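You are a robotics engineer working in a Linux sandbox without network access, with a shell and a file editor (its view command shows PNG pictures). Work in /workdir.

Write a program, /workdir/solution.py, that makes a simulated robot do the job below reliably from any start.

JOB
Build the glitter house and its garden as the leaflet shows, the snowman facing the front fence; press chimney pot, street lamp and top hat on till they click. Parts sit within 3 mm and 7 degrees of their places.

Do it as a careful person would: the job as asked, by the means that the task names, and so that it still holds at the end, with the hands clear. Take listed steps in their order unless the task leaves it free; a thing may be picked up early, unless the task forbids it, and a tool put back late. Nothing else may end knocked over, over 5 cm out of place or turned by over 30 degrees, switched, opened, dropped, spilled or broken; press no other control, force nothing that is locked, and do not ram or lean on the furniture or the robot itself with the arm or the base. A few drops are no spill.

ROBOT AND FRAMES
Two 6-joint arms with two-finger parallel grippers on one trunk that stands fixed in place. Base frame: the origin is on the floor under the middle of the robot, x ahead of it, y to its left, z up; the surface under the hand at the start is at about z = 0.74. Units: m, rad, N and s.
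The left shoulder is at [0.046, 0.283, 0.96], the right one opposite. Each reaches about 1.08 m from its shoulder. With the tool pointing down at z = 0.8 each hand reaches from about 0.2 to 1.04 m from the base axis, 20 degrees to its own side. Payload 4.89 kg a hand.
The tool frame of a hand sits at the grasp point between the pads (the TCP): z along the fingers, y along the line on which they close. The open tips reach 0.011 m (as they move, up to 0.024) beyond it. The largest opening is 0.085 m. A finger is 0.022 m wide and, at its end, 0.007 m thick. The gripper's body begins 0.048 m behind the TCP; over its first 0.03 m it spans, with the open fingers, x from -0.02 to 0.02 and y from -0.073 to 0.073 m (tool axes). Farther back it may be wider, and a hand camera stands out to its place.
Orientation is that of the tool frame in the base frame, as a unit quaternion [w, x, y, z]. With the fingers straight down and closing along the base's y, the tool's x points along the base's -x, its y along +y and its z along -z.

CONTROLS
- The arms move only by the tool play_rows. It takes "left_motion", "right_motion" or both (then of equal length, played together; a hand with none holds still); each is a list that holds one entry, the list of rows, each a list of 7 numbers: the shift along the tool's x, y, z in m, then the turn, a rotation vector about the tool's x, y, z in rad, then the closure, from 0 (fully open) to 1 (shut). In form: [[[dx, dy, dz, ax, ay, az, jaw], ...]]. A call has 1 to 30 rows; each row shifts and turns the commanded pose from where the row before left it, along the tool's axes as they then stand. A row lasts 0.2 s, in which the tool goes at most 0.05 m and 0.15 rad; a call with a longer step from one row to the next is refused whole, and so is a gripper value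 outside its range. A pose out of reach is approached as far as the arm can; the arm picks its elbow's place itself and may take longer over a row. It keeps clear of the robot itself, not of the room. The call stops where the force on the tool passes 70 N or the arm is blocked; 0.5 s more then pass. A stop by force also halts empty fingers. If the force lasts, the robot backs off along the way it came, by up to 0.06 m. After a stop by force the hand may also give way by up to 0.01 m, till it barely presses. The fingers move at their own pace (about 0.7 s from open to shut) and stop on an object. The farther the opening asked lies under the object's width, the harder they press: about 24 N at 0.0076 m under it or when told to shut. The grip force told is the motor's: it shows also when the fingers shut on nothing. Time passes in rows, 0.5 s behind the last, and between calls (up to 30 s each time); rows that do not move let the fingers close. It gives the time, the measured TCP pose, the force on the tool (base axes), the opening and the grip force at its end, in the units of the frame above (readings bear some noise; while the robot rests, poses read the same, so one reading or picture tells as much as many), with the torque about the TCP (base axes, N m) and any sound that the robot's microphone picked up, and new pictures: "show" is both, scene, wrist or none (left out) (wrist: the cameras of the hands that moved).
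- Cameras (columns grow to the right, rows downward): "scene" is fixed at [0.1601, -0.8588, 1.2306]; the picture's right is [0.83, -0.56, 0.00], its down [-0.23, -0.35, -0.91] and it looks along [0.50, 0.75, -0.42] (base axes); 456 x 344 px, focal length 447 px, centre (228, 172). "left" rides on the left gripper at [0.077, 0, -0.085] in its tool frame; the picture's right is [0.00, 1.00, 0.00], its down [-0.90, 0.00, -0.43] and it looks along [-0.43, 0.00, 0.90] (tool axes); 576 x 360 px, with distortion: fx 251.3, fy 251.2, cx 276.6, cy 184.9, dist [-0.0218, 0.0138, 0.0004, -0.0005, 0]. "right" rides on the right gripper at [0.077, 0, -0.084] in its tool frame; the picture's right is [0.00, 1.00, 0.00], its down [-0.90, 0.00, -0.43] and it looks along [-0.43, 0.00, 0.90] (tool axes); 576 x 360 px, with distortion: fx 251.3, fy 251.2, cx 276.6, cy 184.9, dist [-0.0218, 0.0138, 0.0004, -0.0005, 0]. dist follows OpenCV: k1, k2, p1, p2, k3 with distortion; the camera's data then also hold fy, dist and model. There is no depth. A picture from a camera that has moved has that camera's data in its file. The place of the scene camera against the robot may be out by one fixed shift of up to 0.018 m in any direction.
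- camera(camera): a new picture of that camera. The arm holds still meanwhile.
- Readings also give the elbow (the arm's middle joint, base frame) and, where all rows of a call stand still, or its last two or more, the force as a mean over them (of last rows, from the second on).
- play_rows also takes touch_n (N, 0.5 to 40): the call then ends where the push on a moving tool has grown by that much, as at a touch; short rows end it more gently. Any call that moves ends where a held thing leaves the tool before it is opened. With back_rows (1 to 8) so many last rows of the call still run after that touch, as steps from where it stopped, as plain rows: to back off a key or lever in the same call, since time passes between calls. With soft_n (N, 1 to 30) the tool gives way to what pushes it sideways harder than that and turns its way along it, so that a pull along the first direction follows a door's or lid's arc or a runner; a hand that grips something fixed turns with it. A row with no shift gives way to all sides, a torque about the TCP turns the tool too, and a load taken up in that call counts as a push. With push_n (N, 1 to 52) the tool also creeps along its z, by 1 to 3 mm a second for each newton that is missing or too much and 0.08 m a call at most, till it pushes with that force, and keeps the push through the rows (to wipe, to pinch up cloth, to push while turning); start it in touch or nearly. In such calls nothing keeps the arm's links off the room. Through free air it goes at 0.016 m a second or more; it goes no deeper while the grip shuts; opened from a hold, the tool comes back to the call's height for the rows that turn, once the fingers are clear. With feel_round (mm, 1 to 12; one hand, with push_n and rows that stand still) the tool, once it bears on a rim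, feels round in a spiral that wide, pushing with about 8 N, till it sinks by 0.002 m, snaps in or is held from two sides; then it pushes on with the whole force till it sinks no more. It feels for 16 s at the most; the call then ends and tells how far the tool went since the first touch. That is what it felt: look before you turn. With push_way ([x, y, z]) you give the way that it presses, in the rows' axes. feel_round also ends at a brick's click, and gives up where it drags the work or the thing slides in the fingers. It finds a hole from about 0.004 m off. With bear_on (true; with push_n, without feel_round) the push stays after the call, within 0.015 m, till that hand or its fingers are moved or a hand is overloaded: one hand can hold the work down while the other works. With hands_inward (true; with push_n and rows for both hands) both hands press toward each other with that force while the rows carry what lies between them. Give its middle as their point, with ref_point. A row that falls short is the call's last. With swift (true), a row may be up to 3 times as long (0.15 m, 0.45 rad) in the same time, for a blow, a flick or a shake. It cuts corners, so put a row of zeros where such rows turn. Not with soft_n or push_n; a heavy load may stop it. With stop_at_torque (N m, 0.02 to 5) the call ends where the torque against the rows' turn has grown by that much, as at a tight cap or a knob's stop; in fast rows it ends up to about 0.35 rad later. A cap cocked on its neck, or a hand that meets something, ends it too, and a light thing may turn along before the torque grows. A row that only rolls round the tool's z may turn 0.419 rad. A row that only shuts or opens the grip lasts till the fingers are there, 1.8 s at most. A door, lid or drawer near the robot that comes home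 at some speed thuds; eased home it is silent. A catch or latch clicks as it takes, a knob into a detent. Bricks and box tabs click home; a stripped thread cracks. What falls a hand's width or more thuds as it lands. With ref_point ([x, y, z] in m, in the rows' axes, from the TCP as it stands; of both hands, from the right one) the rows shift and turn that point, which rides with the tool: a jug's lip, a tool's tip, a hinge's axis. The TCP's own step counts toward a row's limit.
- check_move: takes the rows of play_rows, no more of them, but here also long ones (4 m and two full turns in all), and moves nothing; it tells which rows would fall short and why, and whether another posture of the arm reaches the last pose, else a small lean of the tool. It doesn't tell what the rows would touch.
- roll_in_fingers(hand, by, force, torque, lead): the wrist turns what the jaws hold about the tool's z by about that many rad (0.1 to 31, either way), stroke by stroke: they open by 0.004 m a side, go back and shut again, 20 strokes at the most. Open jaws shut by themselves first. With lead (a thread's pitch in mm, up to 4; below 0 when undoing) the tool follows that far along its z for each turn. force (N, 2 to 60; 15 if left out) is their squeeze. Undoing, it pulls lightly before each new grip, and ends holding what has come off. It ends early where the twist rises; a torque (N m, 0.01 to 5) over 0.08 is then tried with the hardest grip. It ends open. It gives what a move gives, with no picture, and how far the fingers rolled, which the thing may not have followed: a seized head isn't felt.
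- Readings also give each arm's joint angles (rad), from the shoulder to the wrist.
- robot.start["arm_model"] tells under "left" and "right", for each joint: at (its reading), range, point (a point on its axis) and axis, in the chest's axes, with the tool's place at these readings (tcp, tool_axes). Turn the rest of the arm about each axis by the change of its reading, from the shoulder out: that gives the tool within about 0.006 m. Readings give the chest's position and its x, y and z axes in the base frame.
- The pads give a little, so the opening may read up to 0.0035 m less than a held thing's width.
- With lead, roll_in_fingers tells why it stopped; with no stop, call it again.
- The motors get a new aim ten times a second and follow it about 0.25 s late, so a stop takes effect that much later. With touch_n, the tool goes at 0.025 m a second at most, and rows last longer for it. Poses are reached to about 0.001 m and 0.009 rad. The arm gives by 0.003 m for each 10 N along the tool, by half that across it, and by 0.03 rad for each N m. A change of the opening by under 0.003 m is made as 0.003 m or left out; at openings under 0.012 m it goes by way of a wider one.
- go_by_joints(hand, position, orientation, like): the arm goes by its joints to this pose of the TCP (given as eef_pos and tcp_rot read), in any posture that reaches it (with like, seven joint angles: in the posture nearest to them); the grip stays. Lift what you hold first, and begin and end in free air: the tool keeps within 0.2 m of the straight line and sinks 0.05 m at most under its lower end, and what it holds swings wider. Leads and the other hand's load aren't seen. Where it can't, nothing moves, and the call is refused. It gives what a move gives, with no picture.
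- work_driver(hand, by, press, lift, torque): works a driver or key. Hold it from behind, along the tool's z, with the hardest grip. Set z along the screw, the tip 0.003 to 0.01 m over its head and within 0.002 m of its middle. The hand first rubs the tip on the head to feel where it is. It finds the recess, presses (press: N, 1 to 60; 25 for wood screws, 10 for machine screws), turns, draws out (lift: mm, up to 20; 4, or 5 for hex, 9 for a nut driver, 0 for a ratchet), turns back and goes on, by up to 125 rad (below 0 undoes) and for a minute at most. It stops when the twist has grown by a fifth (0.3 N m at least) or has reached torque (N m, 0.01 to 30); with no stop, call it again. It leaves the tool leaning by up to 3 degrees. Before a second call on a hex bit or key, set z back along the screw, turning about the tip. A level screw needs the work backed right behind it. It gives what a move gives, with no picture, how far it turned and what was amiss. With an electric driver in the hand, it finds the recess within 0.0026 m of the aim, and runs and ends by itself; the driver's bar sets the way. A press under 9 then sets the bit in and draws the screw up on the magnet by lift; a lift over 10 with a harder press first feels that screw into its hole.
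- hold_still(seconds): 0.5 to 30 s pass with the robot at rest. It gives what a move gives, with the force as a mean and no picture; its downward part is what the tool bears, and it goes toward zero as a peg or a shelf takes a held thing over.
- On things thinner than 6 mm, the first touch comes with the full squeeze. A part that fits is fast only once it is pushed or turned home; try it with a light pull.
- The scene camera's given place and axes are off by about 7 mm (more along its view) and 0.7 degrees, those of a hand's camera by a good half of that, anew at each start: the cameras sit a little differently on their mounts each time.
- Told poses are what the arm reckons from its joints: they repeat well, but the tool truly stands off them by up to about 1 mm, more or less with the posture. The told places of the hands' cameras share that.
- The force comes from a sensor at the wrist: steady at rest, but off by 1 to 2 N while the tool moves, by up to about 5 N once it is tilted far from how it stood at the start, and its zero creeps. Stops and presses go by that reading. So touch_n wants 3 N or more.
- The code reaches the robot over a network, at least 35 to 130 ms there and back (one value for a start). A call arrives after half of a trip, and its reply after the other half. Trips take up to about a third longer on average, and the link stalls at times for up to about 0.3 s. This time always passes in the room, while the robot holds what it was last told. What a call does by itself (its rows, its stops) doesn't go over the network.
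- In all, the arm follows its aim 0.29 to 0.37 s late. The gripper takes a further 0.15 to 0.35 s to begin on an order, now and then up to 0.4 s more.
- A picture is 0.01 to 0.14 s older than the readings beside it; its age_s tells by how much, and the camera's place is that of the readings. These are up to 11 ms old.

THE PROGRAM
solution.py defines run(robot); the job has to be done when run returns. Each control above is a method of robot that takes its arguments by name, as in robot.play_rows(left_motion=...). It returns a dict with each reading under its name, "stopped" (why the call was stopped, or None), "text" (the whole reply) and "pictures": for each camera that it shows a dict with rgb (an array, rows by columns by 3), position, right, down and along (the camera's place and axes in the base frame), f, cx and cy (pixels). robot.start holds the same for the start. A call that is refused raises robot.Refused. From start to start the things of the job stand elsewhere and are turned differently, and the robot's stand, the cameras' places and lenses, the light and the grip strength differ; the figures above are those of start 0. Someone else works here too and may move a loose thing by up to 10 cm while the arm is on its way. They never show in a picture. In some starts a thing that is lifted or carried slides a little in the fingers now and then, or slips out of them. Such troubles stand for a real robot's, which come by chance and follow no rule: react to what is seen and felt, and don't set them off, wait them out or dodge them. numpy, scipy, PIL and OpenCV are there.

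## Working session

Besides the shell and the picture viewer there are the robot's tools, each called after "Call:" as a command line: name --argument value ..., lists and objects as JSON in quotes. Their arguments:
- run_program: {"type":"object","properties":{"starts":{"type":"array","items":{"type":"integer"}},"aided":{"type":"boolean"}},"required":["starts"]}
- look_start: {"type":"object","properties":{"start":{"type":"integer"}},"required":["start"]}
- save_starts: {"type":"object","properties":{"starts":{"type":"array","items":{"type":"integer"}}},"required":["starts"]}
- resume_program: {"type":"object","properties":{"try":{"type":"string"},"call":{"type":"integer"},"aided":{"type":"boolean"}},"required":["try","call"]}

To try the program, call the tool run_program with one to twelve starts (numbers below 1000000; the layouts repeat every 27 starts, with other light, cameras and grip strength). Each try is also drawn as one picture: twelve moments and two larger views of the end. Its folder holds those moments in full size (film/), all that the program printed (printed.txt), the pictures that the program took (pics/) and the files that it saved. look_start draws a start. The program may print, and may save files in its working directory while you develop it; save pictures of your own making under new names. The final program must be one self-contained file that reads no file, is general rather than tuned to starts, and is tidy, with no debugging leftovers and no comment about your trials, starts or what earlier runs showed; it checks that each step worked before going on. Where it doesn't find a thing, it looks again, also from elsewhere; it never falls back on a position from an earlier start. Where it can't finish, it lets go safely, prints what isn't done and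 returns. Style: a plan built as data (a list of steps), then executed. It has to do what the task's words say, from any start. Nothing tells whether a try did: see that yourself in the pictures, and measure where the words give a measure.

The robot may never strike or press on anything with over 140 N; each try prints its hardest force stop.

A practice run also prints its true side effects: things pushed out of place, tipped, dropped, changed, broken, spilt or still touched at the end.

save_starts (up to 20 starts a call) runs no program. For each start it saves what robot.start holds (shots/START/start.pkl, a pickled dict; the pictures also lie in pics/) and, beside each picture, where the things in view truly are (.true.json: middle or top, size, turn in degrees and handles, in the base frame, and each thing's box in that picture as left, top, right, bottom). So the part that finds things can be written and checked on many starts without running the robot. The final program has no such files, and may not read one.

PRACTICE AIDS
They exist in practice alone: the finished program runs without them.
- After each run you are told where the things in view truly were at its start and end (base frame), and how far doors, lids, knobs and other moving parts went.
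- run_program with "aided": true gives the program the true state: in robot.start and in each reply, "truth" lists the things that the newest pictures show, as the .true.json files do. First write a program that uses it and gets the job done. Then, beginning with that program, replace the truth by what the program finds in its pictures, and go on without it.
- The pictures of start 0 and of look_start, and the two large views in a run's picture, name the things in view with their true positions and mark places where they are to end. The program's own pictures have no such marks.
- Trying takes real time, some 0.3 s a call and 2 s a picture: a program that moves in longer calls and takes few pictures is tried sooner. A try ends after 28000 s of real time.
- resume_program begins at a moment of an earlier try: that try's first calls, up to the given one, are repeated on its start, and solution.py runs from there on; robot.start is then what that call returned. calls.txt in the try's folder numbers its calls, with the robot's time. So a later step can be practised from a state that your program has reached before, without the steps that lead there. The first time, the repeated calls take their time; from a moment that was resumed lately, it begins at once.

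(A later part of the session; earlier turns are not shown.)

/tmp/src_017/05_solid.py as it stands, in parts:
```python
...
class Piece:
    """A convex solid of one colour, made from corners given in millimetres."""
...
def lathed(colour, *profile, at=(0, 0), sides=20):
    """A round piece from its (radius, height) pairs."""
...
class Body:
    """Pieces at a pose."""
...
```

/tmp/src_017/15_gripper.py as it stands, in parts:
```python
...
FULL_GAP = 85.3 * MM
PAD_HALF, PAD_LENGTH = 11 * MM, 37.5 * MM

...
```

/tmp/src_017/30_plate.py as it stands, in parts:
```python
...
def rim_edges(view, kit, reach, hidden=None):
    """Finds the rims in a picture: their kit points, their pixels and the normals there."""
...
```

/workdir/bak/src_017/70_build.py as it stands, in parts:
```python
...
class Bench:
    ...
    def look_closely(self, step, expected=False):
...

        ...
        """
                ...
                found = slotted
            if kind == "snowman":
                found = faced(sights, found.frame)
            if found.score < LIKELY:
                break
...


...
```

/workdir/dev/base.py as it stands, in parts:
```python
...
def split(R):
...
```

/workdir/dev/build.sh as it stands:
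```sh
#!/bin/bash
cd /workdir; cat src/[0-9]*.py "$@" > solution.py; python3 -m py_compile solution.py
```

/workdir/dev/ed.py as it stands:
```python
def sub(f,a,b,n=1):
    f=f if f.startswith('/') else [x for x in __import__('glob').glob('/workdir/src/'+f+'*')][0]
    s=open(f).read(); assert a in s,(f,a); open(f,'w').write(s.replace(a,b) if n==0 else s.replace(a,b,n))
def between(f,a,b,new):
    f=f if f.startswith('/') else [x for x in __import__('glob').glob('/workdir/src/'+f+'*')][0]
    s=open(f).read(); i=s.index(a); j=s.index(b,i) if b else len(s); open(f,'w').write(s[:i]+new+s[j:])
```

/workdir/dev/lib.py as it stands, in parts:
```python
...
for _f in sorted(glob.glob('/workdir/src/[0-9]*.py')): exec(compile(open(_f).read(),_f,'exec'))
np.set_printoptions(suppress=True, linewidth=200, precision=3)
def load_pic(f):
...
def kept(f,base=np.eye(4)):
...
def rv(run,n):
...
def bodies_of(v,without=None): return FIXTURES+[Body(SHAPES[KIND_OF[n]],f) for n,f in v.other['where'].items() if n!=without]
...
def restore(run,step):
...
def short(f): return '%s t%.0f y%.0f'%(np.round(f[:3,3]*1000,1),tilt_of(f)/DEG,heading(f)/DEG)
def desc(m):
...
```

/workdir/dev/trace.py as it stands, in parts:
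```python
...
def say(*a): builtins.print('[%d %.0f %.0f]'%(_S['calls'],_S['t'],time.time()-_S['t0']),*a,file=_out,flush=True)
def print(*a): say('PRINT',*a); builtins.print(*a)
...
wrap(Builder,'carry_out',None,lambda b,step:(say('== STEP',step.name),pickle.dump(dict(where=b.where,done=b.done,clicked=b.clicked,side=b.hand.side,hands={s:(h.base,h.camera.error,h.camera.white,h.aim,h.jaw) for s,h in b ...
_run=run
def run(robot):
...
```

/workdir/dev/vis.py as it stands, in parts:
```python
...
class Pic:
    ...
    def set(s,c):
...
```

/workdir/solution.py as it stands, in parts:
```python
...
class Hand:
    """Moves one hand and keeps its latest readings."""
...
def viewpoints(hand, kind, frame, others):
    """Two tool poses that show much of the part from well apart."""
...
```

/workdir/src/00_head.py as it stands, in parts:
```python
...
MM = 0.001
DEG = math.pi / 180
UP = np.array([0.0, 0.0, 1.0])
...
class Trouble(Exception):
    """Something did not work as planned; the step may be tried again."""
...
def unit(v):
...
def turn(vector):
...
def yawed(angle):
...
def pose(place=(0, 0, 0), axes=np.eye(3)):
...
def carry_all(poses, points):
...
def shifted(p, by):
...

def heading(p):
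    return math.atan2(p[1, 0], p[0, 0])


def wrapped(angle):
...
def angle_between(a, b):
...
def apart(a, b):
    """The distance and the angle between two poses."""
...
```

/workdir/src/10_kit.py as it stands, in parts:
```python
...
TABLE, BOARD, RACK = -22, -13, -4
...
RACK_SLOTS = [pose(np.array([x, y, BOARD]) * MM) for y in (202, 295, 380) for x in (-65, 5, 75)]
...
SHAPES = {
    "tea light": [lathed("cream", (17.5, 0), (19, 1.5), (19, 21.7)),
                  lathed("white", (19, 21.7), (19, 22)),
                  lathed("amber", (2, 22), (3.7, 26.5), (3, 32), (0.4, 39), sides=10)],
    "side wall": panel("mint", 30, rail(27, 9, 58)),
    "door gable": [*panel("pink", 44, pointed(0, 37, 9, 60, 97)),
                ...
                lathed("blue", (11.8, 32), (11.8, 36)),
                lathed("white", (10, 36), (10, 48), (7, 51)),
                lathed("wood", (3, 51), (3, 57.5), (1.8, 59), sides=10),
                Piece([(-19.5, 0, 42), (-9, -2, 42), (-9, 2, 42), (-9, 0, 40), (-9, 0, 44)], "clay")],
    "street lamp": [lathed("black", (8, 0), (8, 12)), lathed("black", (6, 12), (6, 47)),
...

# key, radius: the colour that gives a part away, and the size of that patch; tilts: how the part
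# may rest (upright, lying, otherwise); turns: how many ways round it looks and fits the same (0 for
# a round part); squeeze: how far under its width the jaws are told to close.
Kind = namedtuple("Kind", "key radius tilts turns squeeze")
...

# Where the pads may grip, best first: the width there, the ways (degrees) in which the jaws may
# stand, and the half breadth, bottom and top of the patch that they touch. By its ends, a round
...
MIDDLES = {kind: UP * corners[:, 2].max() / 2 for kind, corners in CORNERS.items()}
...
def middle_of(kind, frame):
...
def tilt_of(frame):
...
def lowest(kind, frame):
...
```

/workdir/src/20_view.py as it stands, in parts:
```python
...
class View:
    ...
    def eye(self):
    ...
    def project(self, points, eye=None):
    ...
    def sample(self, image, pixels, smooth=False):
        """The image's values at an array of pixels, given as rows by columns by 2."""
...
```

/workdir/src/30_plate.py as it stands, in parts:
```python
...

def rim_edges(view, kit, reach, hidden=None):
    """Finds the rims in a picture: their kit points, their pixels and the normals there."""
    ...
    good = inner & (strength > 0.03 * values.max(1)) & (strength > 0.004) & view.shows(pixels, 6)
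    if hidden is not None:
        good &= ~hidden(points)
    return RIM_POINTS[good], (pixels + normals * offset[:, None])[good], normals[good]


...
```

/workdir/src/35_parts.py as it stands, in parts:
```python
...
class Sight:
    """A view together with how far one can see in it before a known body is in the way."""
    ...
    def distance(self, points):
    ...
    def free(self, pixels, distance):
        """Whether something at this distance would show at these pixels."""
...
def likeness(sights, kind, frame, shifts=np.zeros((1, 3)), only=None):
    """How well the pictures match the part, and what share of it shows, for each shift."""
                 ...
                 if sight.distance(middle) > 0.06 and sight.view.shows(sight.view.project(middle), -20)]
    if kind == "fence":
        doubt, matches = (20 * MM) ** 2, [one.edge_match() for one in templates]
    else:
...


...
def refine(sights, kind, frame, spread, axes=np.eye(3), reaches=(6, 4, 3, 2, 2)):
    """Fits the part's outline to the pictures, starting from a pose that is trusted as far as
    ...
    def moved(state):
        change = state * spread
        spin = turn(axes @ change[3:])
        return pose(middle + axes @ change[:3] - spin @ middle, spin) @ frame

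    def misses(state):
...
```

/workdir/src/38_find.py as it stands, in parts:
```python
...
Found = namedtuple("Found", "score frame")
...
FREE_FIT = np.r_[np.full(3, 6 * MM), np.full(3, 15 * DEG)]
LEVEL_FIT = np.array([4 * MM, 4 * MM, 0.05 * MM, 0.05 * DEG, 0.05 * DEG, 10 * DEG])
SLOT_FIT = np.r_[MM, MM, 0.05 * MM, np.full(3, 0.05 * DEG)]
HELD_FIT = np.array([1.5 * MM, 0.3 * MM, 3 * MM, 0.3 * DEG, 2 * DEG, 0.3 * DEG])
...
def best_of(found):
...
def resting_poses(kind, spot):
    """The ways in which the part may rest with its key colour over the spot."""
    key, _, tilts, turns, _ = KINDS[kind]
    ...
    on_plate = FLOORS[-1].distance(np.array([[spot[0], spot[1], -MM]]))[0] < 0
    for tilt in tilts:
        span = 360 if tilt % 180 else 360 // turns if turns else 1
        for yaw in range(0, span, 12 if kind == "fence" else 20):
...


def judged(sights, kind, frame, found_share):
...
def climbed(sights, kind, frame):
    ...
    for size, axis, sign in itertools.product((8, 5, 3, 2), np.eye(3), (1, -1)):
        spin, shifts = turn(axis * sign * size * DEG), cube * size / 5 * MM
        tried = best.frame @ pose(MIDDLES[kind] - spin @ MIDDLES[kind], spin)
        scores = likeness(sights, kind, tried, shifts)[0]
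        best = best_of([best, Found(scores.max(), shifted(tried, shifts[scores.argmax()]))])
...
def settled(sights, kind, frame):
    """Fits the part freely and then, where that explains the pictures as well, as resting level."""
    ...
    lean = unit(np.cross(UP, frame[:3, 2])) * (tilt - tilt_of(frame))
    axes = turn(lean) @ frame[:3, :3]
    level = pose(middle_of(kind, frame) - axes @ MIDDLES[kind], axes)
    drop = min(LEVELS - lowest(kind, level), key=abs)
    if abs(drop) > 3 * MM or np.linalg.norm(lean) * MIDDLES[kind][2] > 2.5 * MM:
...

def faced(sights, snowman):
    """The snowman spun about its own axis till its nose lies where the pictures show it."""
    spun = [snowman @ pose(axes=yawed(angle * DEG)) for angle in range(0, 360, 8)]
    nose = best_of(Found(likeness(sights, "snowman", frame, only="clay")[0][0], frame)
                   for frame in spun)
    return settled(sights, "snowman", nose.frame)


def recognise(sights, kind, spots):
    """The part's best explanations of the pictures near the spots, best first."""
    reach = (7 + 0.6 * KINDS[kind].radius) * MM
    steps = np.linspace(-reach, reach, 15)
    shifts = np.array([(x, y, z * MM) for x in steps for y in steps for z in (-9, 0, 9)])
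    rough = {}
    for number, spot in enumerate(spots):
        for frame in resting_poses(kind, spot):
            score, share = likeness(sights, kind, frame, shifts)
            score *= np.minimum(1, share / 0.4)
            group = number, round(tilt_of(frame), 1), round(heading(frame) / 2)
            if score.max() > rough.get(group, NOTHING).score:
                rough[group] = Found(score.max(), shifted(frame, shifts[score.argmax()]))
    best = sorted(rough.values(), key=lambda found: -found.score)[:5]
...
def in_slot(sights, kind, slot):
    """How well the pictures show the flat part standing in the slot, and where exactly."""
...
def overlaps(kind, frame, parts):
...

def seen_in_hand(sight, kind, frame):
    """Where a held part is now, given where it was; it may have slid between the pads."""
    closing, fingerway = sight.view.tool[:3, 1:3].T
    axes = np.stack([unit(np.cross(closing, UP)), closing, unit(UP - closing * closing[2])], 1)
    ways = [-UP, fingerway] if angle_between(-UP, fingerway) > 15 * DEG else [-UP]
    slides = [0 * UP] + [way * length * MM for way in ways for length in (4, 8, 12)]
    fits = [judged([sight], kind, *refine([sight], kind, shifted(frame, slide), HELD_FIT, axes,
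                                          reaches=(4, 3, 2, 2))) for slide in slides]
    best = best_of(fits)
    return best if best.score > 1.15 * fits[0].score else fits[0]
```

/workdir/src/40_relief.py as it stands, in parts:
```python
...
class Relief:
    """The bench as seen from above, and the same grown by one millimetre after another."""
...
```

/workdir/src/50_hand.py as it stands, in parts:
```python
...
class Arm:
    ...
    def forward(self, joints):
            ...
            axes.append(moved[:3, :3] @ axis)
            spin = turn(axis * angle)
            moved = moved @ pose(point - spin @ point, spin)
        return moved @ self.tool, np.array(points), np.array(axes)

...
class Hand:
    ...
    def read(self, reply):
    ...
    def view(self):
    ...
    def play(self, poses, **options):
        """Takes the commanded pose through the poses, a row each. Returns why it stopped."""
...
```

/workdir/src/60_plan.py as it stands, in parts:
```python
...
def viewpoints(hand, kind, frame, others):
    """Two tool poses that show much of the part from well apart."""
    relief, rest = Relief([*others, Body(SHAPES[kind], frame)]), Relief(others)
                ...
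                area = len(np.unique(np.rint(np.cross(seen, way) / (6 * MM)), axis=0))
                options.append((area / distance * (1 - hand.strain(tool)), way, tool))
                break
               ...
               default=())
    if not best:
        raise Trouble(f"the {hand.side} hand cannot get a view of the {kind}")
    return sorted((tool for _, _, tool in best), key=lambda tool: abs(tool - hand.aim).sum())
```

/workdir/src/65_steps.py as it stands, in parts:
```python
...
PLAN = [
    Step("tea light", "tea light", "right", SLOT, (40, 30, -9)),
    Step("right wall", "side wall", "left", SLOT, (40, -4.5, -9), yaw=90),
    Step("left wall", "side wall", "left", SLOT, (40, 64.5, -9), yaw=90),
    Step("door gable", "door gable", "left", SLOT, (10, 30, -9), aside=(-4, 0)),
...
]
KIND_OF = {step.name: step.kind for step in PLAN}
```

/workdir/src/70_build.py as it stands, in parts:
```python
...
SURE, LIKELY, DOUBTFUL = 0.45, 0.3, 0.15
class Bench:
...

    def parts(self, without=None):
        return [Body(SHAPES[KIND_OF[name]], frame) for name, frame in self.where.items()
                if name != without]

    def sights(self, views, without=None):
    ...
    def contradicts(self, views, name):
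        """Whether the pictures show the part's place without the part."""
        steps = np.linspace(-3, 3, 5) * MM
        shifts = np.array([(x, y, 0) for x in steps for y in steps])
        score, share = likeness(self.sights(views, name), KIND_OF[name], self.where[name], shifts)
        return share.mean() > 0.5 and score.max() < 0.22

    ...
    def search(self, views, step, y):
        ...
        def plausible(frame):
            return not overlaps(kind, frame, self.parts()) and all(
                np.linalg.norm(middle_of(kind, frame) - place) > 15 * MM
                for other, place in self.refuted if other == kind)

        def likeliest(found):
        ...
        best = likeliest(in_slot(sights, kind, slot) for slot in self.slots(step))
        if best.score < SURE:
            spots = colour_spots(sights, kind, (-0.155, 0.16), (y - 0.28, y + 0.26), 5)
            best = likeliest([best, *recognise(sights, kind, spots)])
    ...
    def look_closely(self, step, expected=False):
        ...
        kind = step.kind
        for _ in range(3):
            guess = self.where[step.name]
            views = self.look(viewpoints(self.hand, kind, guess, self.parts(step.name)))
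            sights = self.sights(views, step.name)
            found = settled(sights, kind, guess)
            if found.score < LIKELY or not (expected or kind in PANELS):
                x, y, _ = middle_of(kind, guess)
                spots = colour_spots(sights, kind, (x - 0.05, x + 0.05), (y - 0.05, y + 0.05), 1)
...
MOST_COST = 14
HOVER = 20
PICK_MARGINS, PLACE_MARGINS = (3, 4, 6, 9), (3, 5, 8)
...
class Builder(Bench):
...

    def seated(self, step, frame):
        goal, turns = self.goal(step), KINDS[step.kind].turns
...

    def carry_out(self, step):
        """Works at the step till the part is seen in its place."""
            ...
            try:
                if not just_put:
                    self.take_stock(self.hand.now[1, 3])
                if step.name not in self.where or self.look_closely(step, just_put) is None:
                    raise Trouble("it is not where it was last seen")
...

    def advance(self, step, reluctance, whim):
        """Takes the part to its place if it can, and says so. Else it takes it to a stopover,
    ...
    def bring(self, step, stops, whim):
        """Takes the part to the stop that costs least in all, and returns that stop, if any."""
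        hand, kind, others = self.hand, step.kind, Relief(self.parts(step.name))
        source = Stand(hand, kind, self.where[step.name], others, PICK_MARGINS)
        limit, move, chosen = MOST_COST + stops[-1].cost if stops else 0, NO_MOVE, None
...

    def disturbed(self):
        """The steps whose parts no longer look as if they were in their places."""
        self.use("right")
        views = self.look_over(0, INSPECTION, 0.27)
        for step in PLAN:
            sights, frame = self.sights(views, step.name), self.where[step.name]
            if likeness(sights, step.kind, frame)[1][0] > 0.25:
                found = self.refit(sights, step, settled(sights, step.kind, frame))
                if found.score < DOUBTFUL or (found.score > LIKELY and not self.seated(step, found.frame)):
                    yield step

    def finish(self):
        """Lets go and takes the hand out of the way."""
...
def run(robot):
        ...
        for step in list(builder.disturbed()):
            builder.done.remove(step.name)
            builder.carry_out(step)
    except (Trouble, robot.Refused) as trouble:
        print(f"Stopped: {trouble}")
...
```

View /workdir/v/a.png

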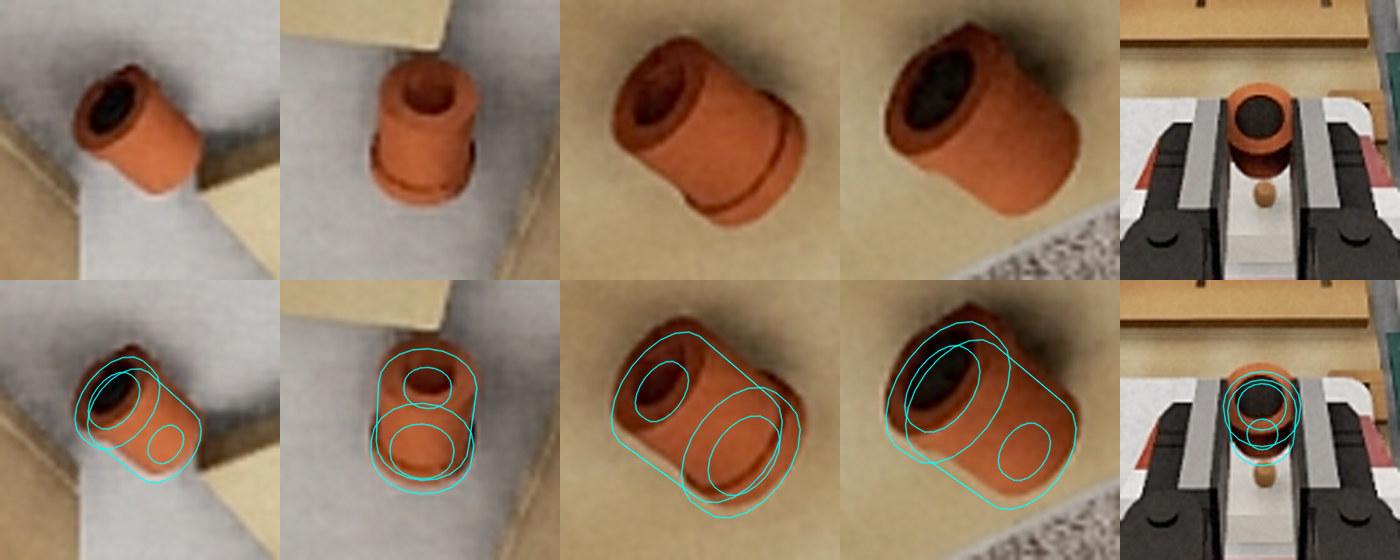

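```bash
cd /workdir/dev; cat > e1.py <<'E'
from ed import *
# kit
sub('10','''lathed("white", (10, 36), (10, 48), (7, 51)),''','''lathed("white", (10.7, 36), (10.7, 48), (7.5, 51)),''')
sub('10','''Piece([(-19.5, 0, 42), (-9, -2, 42), (-9, 2, 42), (-9, 0, 40), (-9, 0, 44)], "clay")],''','''Piece([(-19, 0, 42), (-9, -2, 42), (-9, 2, 42), (-9, 0, 40), (-9, 0, 44)], "clay")],''')
between('10','''

# key, radius''','''# Where the pads may grip''','''
# The snowman's buttons and eyes.
COALS = np.array([(-13.1, 0, 14), (-13.1, 0, 19), (-13.1, 0, 24),
                  (-9.9, -4.4, 45.3), (-9.9, 4.4, 45.3)]) * MM

# key, radius: the colour that gives a part away, and the size of that patch; tilts: how the part
# rests on a level top (upright, lying, upside down); turns: how many ways round it looks and fits
# the same (0 for a round part); squeeze: how far under its width the jaws are told to close.
Kind = namedtuple("Kind", "key radius tilts turns squeeze")
KINDS = {
    "roof": Kind("red", 35, (0, 90), 2, 10),
    "tall tree": Kind("purple", 16, (0, 106), 0, 7),
    "small tree": Kind("green", 14, (0, 108), 0, 7),
    "snowman": Kind("blue", 10, (0, 90), 1, 7),
    "street lamp": Kind("yellow", 8, (0, 89), 0, 12),
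    "tea light": Kind("amber", 4, (0, 90), 0, 3.6),
    "chimney pot": Kind("clay", 8, (0, 90, 180), 0, 11),
    "top hat": Kind("black", 9, (0, 105, 180), 0, 11),
    "door gable": Kind("pink", 30, (0, 90), 2, 7),
    "back gable": Kind("pink", 30, (0, 90), 2, 7),
    "side wall": Kind("mint", 24, (0, 90), 2, 7),
    "gate": Kind("red", 18, (0, 90), 2, 7),
    "fence": Kind("pale", 18, (0, 90), 2, 7),
}

''')
# plate
sub('30','def rim_edges(view, kit, reach, hidden=None):','def rim_edges(view, kit, reach):')
sub('30','''    if hidden is not None:
        good &= ~hidden(points)
''','')
# parts
sub('35','''    if kind == "fence":
        doubt, matches''','''    if kind == "fence" and not only:
        doubt, matches''')
# find
sub('38','LEVEL_FIT = np.array([4 * MM, 4 * MM, 0.05 * MM,','LEVEL_FIT = np.array([4 * MM, 4 * MM, MM,')
sub('38','''    """The ways in which the part may rest with its key colour over the spot."""''','''    """The ways in which the part may rest or lean with its key colour over the spot."""''')
sub('38','''    for tilt in tilts:
        span''','''    for tilt in (*tilts, *(lean for lean in (32, 62, 145) if lean < max(tilts))):
        span''')
between('38','def faced(','def recognise(','''def faced(sights, snowman):
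    """The snowman spun about its own axis till its nose lies where the pictures show it, and then
    finely till its buttons and eyes do."""
    spun = [snowman @ pose(axes=yawed(angle * DEG)) for angle in range(0, 360, 8)]
    nose = best_of(Found(likeness(sights, "snowman", frame, only="clay")[0][0], frame)
                   for frame in spun)
    score, rough = settled(sights, "snowman", nose.frame)
    angles = np.arange(-12, 12.1, 0.5)
    spun = [rough @ pose(axes=yawed(angle * DEG)) for angle in angles]
    places, outward = carry_all(spun, COALS), unit(COALS * [1, 1, 0]) @ rough[:3, :3].T
    dark = -0.02 * (angles / 12) ** 2
    for sight in sights:
        pixels = sight.view.project(places)
        light = sight.view.sample(sight.view.soft, pixels, smooth=True).mean(2)
        facing = np.sum(unit(sight.eye[:3, 3] - places.mean(0)) * outward, 1)
        shown = sight.free(pixels, sight.distance(places)).all(0) * np.maximum(facing - 0.15, 0)
        dark += (1 - light / (light.max(0) + 0.01)) @ shown
    return Found(score, spun[dark.argmax()])


''')
between('38','def seen_in_hand(',None,'''def seen_in_hand(sight, kind, frame):
    """Where a held part is now, given where it was; it may have slid or turned between the pads."""
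    closing, fingerway = sight.view.tool[:3, 1:3].T
    axes = np.stack([unit(np.cross(closing, UP)), closing, unit(UP - closing * closing[2])], 1)
    ways = [-UP, fingerway] if angle_between(-UP, fingerway) > 15 * DEG else [-UP]
    guesses = [frame] + [shifted(frame, way * slide * MM) for way in ways for slide in (4, 8, 12, 16)]
    guesses += [spun_about(frame, middle_of(kind, frame), closing * angle * DEG)
                for angle in (-24, -16, -8, 8, 16, 24)]
    fits = [judged([sight], kind, *refine([sight], kind, guess, HELD_FIT, axes, reaches=(4, 3, 2, 2)))
            for guess in guesses]
    best = best_of(fits)
    return best if best.score > 1.15 * fits[0].score else fits[0]

''')
sub('00','''def heading(p):''','''def spun_about(p, point, vector):
    """The pose turned about a point by a rotation vector."""
    spin = turn(vector)
    return pose(point - spin @ point, spin) @ p


def heading(p):''')
sub('35','''        spin = turn(axes @ change[3:])
        return pose(middle + axes @ change[:3] - spin @ middle, spin) @ frame
''','''        return shifted(spun_about(frame, middle, axes @ change[3:]), axes @ change[:3])
''')
sub('38','''        spin, shifts = turn(axis * sign * size * DEG), cube * size / 5 * MM
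        tried = best.frame @ pose(MIDDLES[kind] - spin @ MIDDLES[kind], spin)
''','''        shifts = cube * size / 5 * MM
        tried = best.frame @ spun_about(pose(), MIDDLES[kind], axis * sign * size * DEG)
''')
sub('38','''    axes = turn(lean) @ frame[:3, :3]
    level = pose(middle_of(kind, frame) - axes @ MIDDLES[kind], axes)
''','''    level = spun_about(frame, middle_of(kind, frame), lean)
''')
sub('50','''            spin = turn(axis * angle)
            moved = moved @ pose(point - spin @ point, spin)
''','''            moved = moved @ spun_about(pose(), point, axis * angle)
''')
# hand
sub('50','''        for _ in range(3):
            stopped = self.play(self.arm.between(self.aim, goal, step))
            if stopped:
                raise Trouble(f"the {self.side} hand was stopped: {stopped}")
            if abs(self.now - goal)[:3, 3].max() < 2 * MM and abs(self.now - goal).max() < 0.03:
                return
''','''        for slack in (2 * MM, 2 * MM, 3.5 * MM):
            stopped = self.play(self.arm.between(self.aim, goal, step))
            if stopped:
                raise Trouble(f"the {self.side} hand was stopped: {stopped}")
            if abs(self.now - goal)[:3, 3].max() < slack and abs(self.now - goal).max() < 15 * slack:
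                return
''')
# viewpoints
sub('60','''    """Two tool poses that show much of the part from well apart."""''','''    """Two tool poses that show much of the part from well apart; the snowman from its front."""''')
sub('60','''                options.append((area / distance''','''                if kind == "snowman":
                    area *= 0.1 + max(0, -way @ frame[:3, 0])
                options.append((area / distance''')
sub('60','''    if not best:
        raise Trouble(f"the {hand.side} hand cannot get a view of the {kind}")
''','')
E
python3 e1.py; cat > g7.py <<'E'
from lib import *
D=pickle.load(open('/tmp/snow.pkl','rb')); E=[]
for r,n,f,yaw in D:
    vs=[rv(r,n),rv(r,n+1)]; S=[Sight(u,bodies_of(u,'snowman')) for u in vs]
    g=faced(S,settled(S,'snowman',vs[0].other['where']['snowman']).frame)
    E.append(((heading(f)-yaw)/DEG,(heading(g.frame)-yaw)/DEG)); print(r[-12:],n,'%.2f'%g.score,short(g.frame),'old %.1f new %.1f'%E[-1])
print(np.sqrt(np.mean(np.square(E),0)))
for n in (167,170,173,176,179):
  for w in (1,0):
    vs=[rv('026_start2',n),rv('026_start2',n+1)]
    if not w:
        for u in vs: u.other['where'].pop('top hat')
    S=[Sight(u,bodies_of(u,'snowman')) for u in vs]
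    g=faced(S,settled(S,'snowman',vs[0].other['where']['snowman']).frame); print(n,w,'%.2f'%g.score,short(g.frame),'%.1f'%(heading(g.frame)/DEG))
E
./py g7.py
```

```text
/024_start1/ 10 0.49 [ -57.6 -270.6  -13.2] t0 y1 old -3.8 new 0.5
/024_start1/ 107 0.54 [ -58.5 -269.7  -13.3] t0 y0 old -2.1 new 0.1
/024_start1/ 111 0.50 [ -3.6 -76.6  -9.1] t0 y2 old -0.1 new -0.0
026_start11/ 120 0.50 [ -60.2 -269.7  -13.3] t0 y-1 old -1.3 new -1.1
026_start11/ 124 0.50 [ -4.2 -76.5  -9.3] t0 y-1 old 0.8 new 0.5
026_start12/ 109 0.52 [ -60.  -269.3  -13.3] t0 y2 old 0.5 new 1.7
026_start12/ 113 0.48 [ -3.2 -75.6  -9.3] t0 y0 old 1.4 new 1.3
026_start16/ 172 0.53 [ -59.4 -270.   -13.3] t0 y-0 old -2.7 new -0.2
026_start16/ 176 0.49 [ -2.5 -75.6  -9.3] t0 y2 old 2.6 new 0.1
026_start16/ 180 0.49 [ -2.9 -74.9  -9.2] t0 y-1 old 4.2 new 0.7
/026_start2/ 10 0.54 [ -59.4 -270.2  -13. ] t0 y-1 old -1.9 new -1.2
/026_start2/ 114 0.52 [ -59.4 -270.1  -12.9] t0 y0 old -3.1 new 0.2
/026_start2/ 118 0.47 [ -3.6 -75.8  -8.8] t0 y3 old 0.2 new -0.1
/026_start3/ 119 0.56 [ -58.4 -270.1  -13.4] t0 y-0 old -1.8 new -0.4
/026_start3/ 123 0.46 [ -3.  -75.1  -9.4] t0 y1 old 2.5 new -0.1
/026_start4/ 112 0.54 [ -59.3 -269.9  -13.1] t0 y-1 old -2.8 new -0.7
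/026_start4/ 116 0.50 [ -3.2 -74.8  -9.2] t0 y2 old 1.7 new -0.0
/026_start8/ 10 0.52 [ -56.9 -259.6  -13. ] t0 y51 old 1.7 new -0.9
/026_start8/ 172 0.51 [ -56.3 -258.6  -13.1] t0 y52 old -0.8 new -0.5
/026_start8/ 176 0.46 [ -4.  -75.7  -9.2] t0 y-1 old 0.7 new -0.9
/026_start9/ 10 0.50 [ -59.5 -271.1  -13.4] t0 y-2 old -2.3 new -1.6
/026_start9/ 112 0.49 [ -60.  -271.   -13.5] t0 y-2 old -1.2 new -2.1
/026_start9/ 116 0.48 [ -2.9 -75.7  -9.3] t0 y1 old 1.2 new -0.3
[2.097 0.875]
167 1 0.45 [ -4.  -76.1  -9.1] t0 y7 7.0
167 0 0.35 [ -4.1 -76.1  -9.1] t0 y7 6.7
170 1 0.45 [ -4.1 -76.2  -9.1] t0 y6 6.4
170 0 0.35 [ -4.1 -76.2  -9.1] t0 y6 6.3
173 1 0.45 [ -4.  -75.9  -9.1] t0 y6 5.9
173 0 0.35 [ -4.  -76.   -9.1] t0 y6 6.0
176 1 0.47 [ -4.1 -75.9  -9. ] t0 y7 7.3
176 0 0.35 [ -4.1 -75.9  -8.9] t0 y7 7.2
179 1 0.45 [ -3.9 -76.2  -9. ] t0 y6 5.9
179 0 0.35 [ -4.  -76.2  -9.1] t0 y6 6.1
```

```bash
cd /workdir/dev; cat > e2.py <<'E'
from ed import *
sub('70','''    def parts(self, without=None):
        return [Body(SHAPES[KIND_OF[name]], frame) for name, frame in self.where.items()
                if name != without]
''','''    def parts(self, *without):
        return [Body(SHAPES[KIND_OF[name]], frame) for name, frame in self.where.items()
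                if name not in without]
''')
sub('70','''        score, share = likeness(self.sights(views, name), KIND_OF[name], self.where[name], shifts)
''','''        score, share = likeness(self.sights(views, name), KIND_OF[name], self.where[name], shifts,
                                only="pale" if KIND_OF[name] == "fence" else None)
''')
sub('70','''            return not overlaps(kind, frame, self.parts()) and all(
                np.linalg.norm(middle_of(kind, frame) - place) > 15 * MM
                for other, place in self.refuted if other == kind)
''','''            known_empty = any(np.linalg.norm(middle_of(kind, frame) - place) < 15 * MM
                              for other, place in self.refuted if other == kind)
            sunk = lowest(kind, frame) < (TABLE - 6) * MM
            return not (known_empty or sunk or overlaps(kind, frame, self.parts()))
''')
sub('70','''        if best.score < SURE:
            spots''','''        if best.score < (LIKELY - 0.05 if kind == "fence" else SURE):
            spots''')
sub('70','''            sights = self.sights(views, step.name)
            found = settled(sights, kind, guess)
''','''            if not views:
                break
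            sights = self.sights(views, step.name)
            found = settled(sights, kind, guess)
''')
between('70','    def seated(','    def carry_out','''    def seated(self, step, frame, leeway=1.0):
        goal, turns = self.goal(step), KINDS[step.kind].turns
        miss = np.linalg.norm(middle_of(step.kind, frame) - middle_of(step.kind, goal))
        twist = wrapped(turns * (heading(frame) - heading(goal))) / max(turns, 1)
        return (miss < step.fit.slack * MM and abs(twist) < 3.2 * DEG * leeway
                and tilt_of(frame) < (20 if step.fit.clicks else 6) * DEG)

''')
sub('70','''                if not just_put:
                    self.take_stock(self.hand.now[1, 3])
''','''                if troubles and step.on and not just_put:
                    self.redo(STEPS[step.on])
                if not just_put:
                    self.take_stock(self.hand.now[1, 3])
''')
sub('70','''    def advance(self''','''    def redo(self, step):
        """Looks at a finished step's part again, and puts it right if need be."""
        self.done.discard(step.name)
        self.carry_out(step)

    def advance(self''')
sub('70','''        hand, kind, others = self.hand, step.kind, Relief(self.parts(step.name))
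        source''','''        riders = [name for name in self.done if STEPS[name].on == step.name]
        hand, kind, others = self.hand, step.kind, Relief(self.parts(step.name, *riders))
        source''')
sub('70','HOVER = 20','HOVER = 30')
between('70','    def disturbed(','    def finish','''    def disturbed(self):
        """The steps whose parts, from the roof on, no longer look as if they were in their places.
        What went before is in the roof's shadow and held by it."""
        self.use("right")
        views = self.look_over(0, INSPECTION, 0.27)
        for step in PLAN[PLAN.index(STEPS["roof"]):]:
            sights, frame = self.sights(views, step.name), self.where[step.name]
            found = self.refit(sights, step, settled(sights, step.kind, frame))
            if found.score < DOUBTFUL or not self.seated(step, found.frame, leeway=1.8):
                yield step

''')
sub('70','''            builder.done.remove(step.name)
            builder.carry_out(step)
''','''            builder.redo(step)
''')
sub('65','KIND_OF = {step.name: step.kind for step in PLAN}','STEPS = {step.name: step for step in PLAN}')
sub('70','SHAPES[KIND_OF[name]]','SHAPES[STEPS[name].kind]')
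between('70','        steps = np.linspace(-3, 3, 5) * MM','        return share.mean()','''        kind, steps = STEPS[name].kind, np.linspace(-3, 3, 5) * MM
        shifts = np.array([(x, y, 0) for x in steps for y in steps])
        score, share = likeness(self.sights(views, name), kind, self.where[name], shifts,
                                only="pale" if kind == "fence" else None)
''')
sub('/workdir/dev/lib.py',"np.set_printoptions","KIND_OF={s.name:s.kind for s in PLAN}\nnp.set_printoptions")
E
python3 e2.py; grep -n KIND_OF ../src/*.py; cat > g8.py <<'E'
# offline: contradiction scores and slot scores for fences
from lib import *
import re
for R in ('026_start16','026_start8','026_start3','026_start4','026_start12'):
    b,_=restore(R,'right wall'); log=open(f'/workdir/runs/{R}/log.txt').read()
    n=int(re.search(r'search v(\d+) door gable',log)[1]); vs=[rv(R,n+i) for i in range(4)]
    allw=dict(b.where); b.where={k:v for k,v in allw.items() if KIND_OF[k]!='fence'}
    S=b.sights(vs); print(R,'slots',[round(in_slot(S,'fence',s).score,2) for s in RACK_SLOTS+[b.goal(s) for s in PLAN[-4:]]])
    b.where=allw
    n=int(re.search(r'STEP right wall.*?close v(\d+) right wall',log,re.S)[1])
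    for f in sorted(glob.glob(f'/workdir/runs/{R}/v*.pkl')):
        v=kept(f)
        if v.other['side']=='left' and abs(np.linalg.norm(v.eye[:3,3]-[-0.01,v.eye[1,3],0])-0.36)<0.004 and 'tea light' in v.other['done']:
            b.where=dict(v.other['where']); o=[]
            for name in [s.name for s in PLAN[-4:]]:
                if name in v.other['done']: fr=allw[name]; tag='gone'
                else: fr=b.where.get(name); tag=''
                if fr is None: continue
                steps=np.linspace(-3,3,5)*MM; shifts=np.array([(x,y,0) for x in steps for y in steps])
                sc,sh=likeness(b.sights([v],name),'fence',fr,shifts,only='pale'); o.append('%s%.2f/%.2f'%(tag,sc.max(),sh.mean()))
            print('   ',f[-8:-4],*o)
E
./py g8.py
```

```text
026_start16 slots [0.0, 0.0, 0.0, 0.51, 0.0, 0.0, 0.41, 0.38, 0.26, 0.01, 0.05, 0.05, -0.1]
    v040 0.76/1.00 0.63/1.00 0.77/1.00 0.70/1.00
    v060 0.82/1.00 0.64/1.00 0.78/1.00 0.72/1.00
    v084 0.78/1.00 0.59/1.00 0.77/1.00 0.71/1.00
    v104 0.78/1.00 0.64/1.00 0.76/1.00 0.67/1.00
    v189 0.82/1.00 0.62/1.00 0.82/1.00 0.76/1.00
    v196 0.80/1.00 0.63/1.00 0.78/1.00 0.75/1.00
    v203 gone0.00/1.00 0.63/1.00 0.84/1.00 0.73/1.00
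    v210 gone0.00/1.00 gone0.06/1.00 0.82/1.00 0.77/1.00
    v217 gone0.00/1.00 gone0.06/1.00 gone0.00/1.00 0.70/1.00
026_start8 slots [0.0, 0.0, 0.0, 0.48, 0.03, 0.08, 0.39, 0.43, 0.32, 0.0, 0.04, 0.06, -0.12]
    v050 0.81/1.00 0.68/1.00 0.75/1.00 0.64/1.00
    v067 0.79/1.00 0.69/1.00 0.73/1.00 0.64/1.00
    v089 0.79/1.00 0.73/1.00 0.76/1.00 0.64/1.00
    v109 0.81/1.00 0.73/1.00 0.75/1.00 0.62/1.00
    v195 0.79/1.00 0.67/1.00 0.77/1.00 0.60/1.00
    v210 0.83/1.00 0.79/1.00 0.82/1.00 0.59/1.00
    v234 gone0.00/1.00 0.77/1.00 0.77/1.00 0.61/1.00
    v241 gone0.00/1.00 gone0.00/1.00 0.84/1.00 0.62/1.00
    v248 gone0.00/1.00 gone0.00/1.00 gone0.00/1.00 0.61/1.00
    v260 gone0.00/1.00 0.65/1.00 gone0.00/0.00 gone0.26/1.00
026_start3 slots [0.0, 0.0, -0.0, 0.5, 0.0, 0.01, 0.46, 0.5, 0.38, 0.0, 0.04, 0.05, -0.14]
    v029 0.82/1.00 0.71/1.00 0.78/1.00 0.64/1.00
    v042 0.80/1.00 0.69/1.00 0.76/1.00 0.63/1.00
    v049 0.81/1.00 0.73/1.00 0.77/1.00 0.60/1.00
    v064 0.79/1.00 0.73/1.00 0.77/1.00 0.62/1.00
    v132 0.78/1.00 0.77/1.00 0.79/1.00 0.65/1.00
    v139 0.75/1.00 0.79/1.00 0.83/1.00 0.65/1.00
    v146 gone0.00/1.00 0.75/1.00 0.84/1.00 0.66/1.00
    v150 gone0.00/1.00 0.83/1.00 0.60/1.00
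    v163 gone0.00/1.00 gone0.00/1.00 0.84/1.00 0.65/1.00
    v170 gone0.00/1.00 gone0.00/1.00 gone0.00/1.00 0.68/1.00
026_start4 slots [0.0, 0.0, 0.0, 0.55, 0.0, 0.07, 0.47, 0.47, 0.41, 0.01, 0.05, 0.06, -0.06]
    v033 0.75/1.00 0.66/1.00 0.73/1.00 0.64/1.00
    v040 0.68/1.00 0.70/1.00 0.68/1.00 0.65/1.00
    v062 0.79/1.00 0.70/1.00 0.72/1.00 0.60/1.00
    v128 0.74/1.00 0.66/1.00 0.76/1.00 0.64/1.00
    v142 gone0.00/1.00 0.74/1.00 0.73/1.00 0.63/1.00
    v149 gone0.00/1.00 gone0.00/1.00 0.80/1.00 0.61/1.00
    v156 gone0.00/1.00 gone0.00/1.00 gone0.00/1.00 0.62/1.00
026_start12 slots [0.0, 0.0, 0.0, 0.5, 0.02, 0.01, 0.47, 0.45, 0.41, 0.0, 0.04, 0.07, -0.13]
    v122 0.82/1.00 0.77/1.00 0.75/1.00 0.65/1.00
```

```bash
cd /workdir/dev; python3 - <<'E'
from ed import *
sub('70','(LIKELY - 0.05 if kind == "fence" else SURE)','(DOUBTFUL if kind == "fence" else SURE)')
sub('/workdir/dev/trace.py',"_run=run","""_mv=Hand.move
def _move(h,goal,*a,**k):
    try: _mv(h,goal,*a,**k)
    except Trouble: say('  MOVEFAIL',(h.now-goal)[:3,3]*1000,apart(h.now,goal)[1]/DEG,h.force,short(goal)); raise
Hand.move=_move
_run=run""")
E
cat > smoke.py <<'E'
# names used but never defined
import ast,builtins,sys
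src=open('/workdir/solution.py').read(); t=ast.parse(src)
defs=set(dir(builtins))
for n in ast.walk(t):
    if isinstance(n,(ast.FunctionDef,ast.ClassDef)): defs.add(n.name)
    elif isinstance(n,ast.arg): defs.add(n.arg)
    elif isinstance(n,ast.Name) and isinstance(n.ctx,ast.Store): defs.add(n.id)
    elif isinstance(n,ast.alias): defs.add((n.asname or n.name).split('.')[0])
    elif isinstance(n,ast.ExceptHandler) and n.name: defs.add(n.name)
used=[n.id for n in ast.walk(t) if isinstance(n,ast.Name) and isinstance(n.ctx,ast.Load)]
attrs=[n.attr for n in ast.walk(t) if isinstance(n,ast.Attribute)]
print('undefined',set(used)-defs)
top=[n.name for n in ast.walk(t) if isinstance(n,(ast.FunctionDef,ast.ClassDef))]+[x.id for n in t.body if isinstance(n,ast.Assign) for y in n.targets for x in ast.walk(y) if isinstance(x,ast.Name)]
print('unused',[n for n in top if n not in used and n not in attrs and not n.startswith('__')])
E
./build.sh; python3 smoke.py; cat > g9.py <<'E'
from lib import *
R='026_start2'
b,s=restore(R,'snowman'); print(s.name, b.done)
b.done.discard('snowman'); b.hand.gap=0.04
print([short(t) for t in viewpoints(b.hand,'snowman',b.where['snowman'],b.parts('snowman'))])
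def pick(step,move,relief): print(desc(move)); raise Trouble('x')
b.pick=pick
try: b.advance(s,0,0)
except Trouble as e: print(e)
for R in ('026_start2','026_start9','026_start8','026_start4'):
    log=open(f'/workdir/runs/{R}/log.txt').read(); import re
    n=int(re.findall(r'close v(\d+) side fence',log[:log.index('inspect')])[-1])+2
    vs=[rv(R,n+i) for i in range(5)]; b.where=dict(vs[0].other['where']); b.use=lambda s:None; b.look_over=lambda *a:vs
    print(R,[s.name for s in b.disturbed()])
v=rv('026_start4',125); f=pickle.load(open(f'/workdir/runs/026_start4/h125.pkl','rb'))[1]; t=time.time(); r=seen_in_hand(Sight(v,bodies_of(v)),'top hat',f); print(r.score,short(r.frame),time.time()-t)
E
./py g9.py; ./build.sh dev/trace.py
```

```text
undefined set()
unused ['run', 'PAD_LENGTH']
snowman {'door gable', 'gate', 'left tree', 'side fence', 'tea light', 'street lamp', 'top hat', 'roof', 'back gable', 'right fence', 'right wall', 'tall tree', 'left fence', 'chimney pot', 'middle fence', 'left wall', 'back tree'}
['[-13.9 -93.8 115.4] t142 y-120', '[-19.4 -62.6 115.4] t142 y140']
0.4(0.1/l0/o17>0.1/l0/o15)
x
026_start2 ['snowman']
026_start9 []
026_start8 ['middle fence']
026_start4 []
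0.7988684958449668 [ -5.7 -75.   71. ] t16 y-0 0.24426627159118652
```

```bash
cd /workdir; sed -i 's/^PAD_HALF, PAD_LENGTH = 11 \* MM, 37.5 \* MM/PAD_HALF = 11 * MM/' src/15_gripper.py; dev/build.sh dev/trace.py
```

```text
(no output)
```

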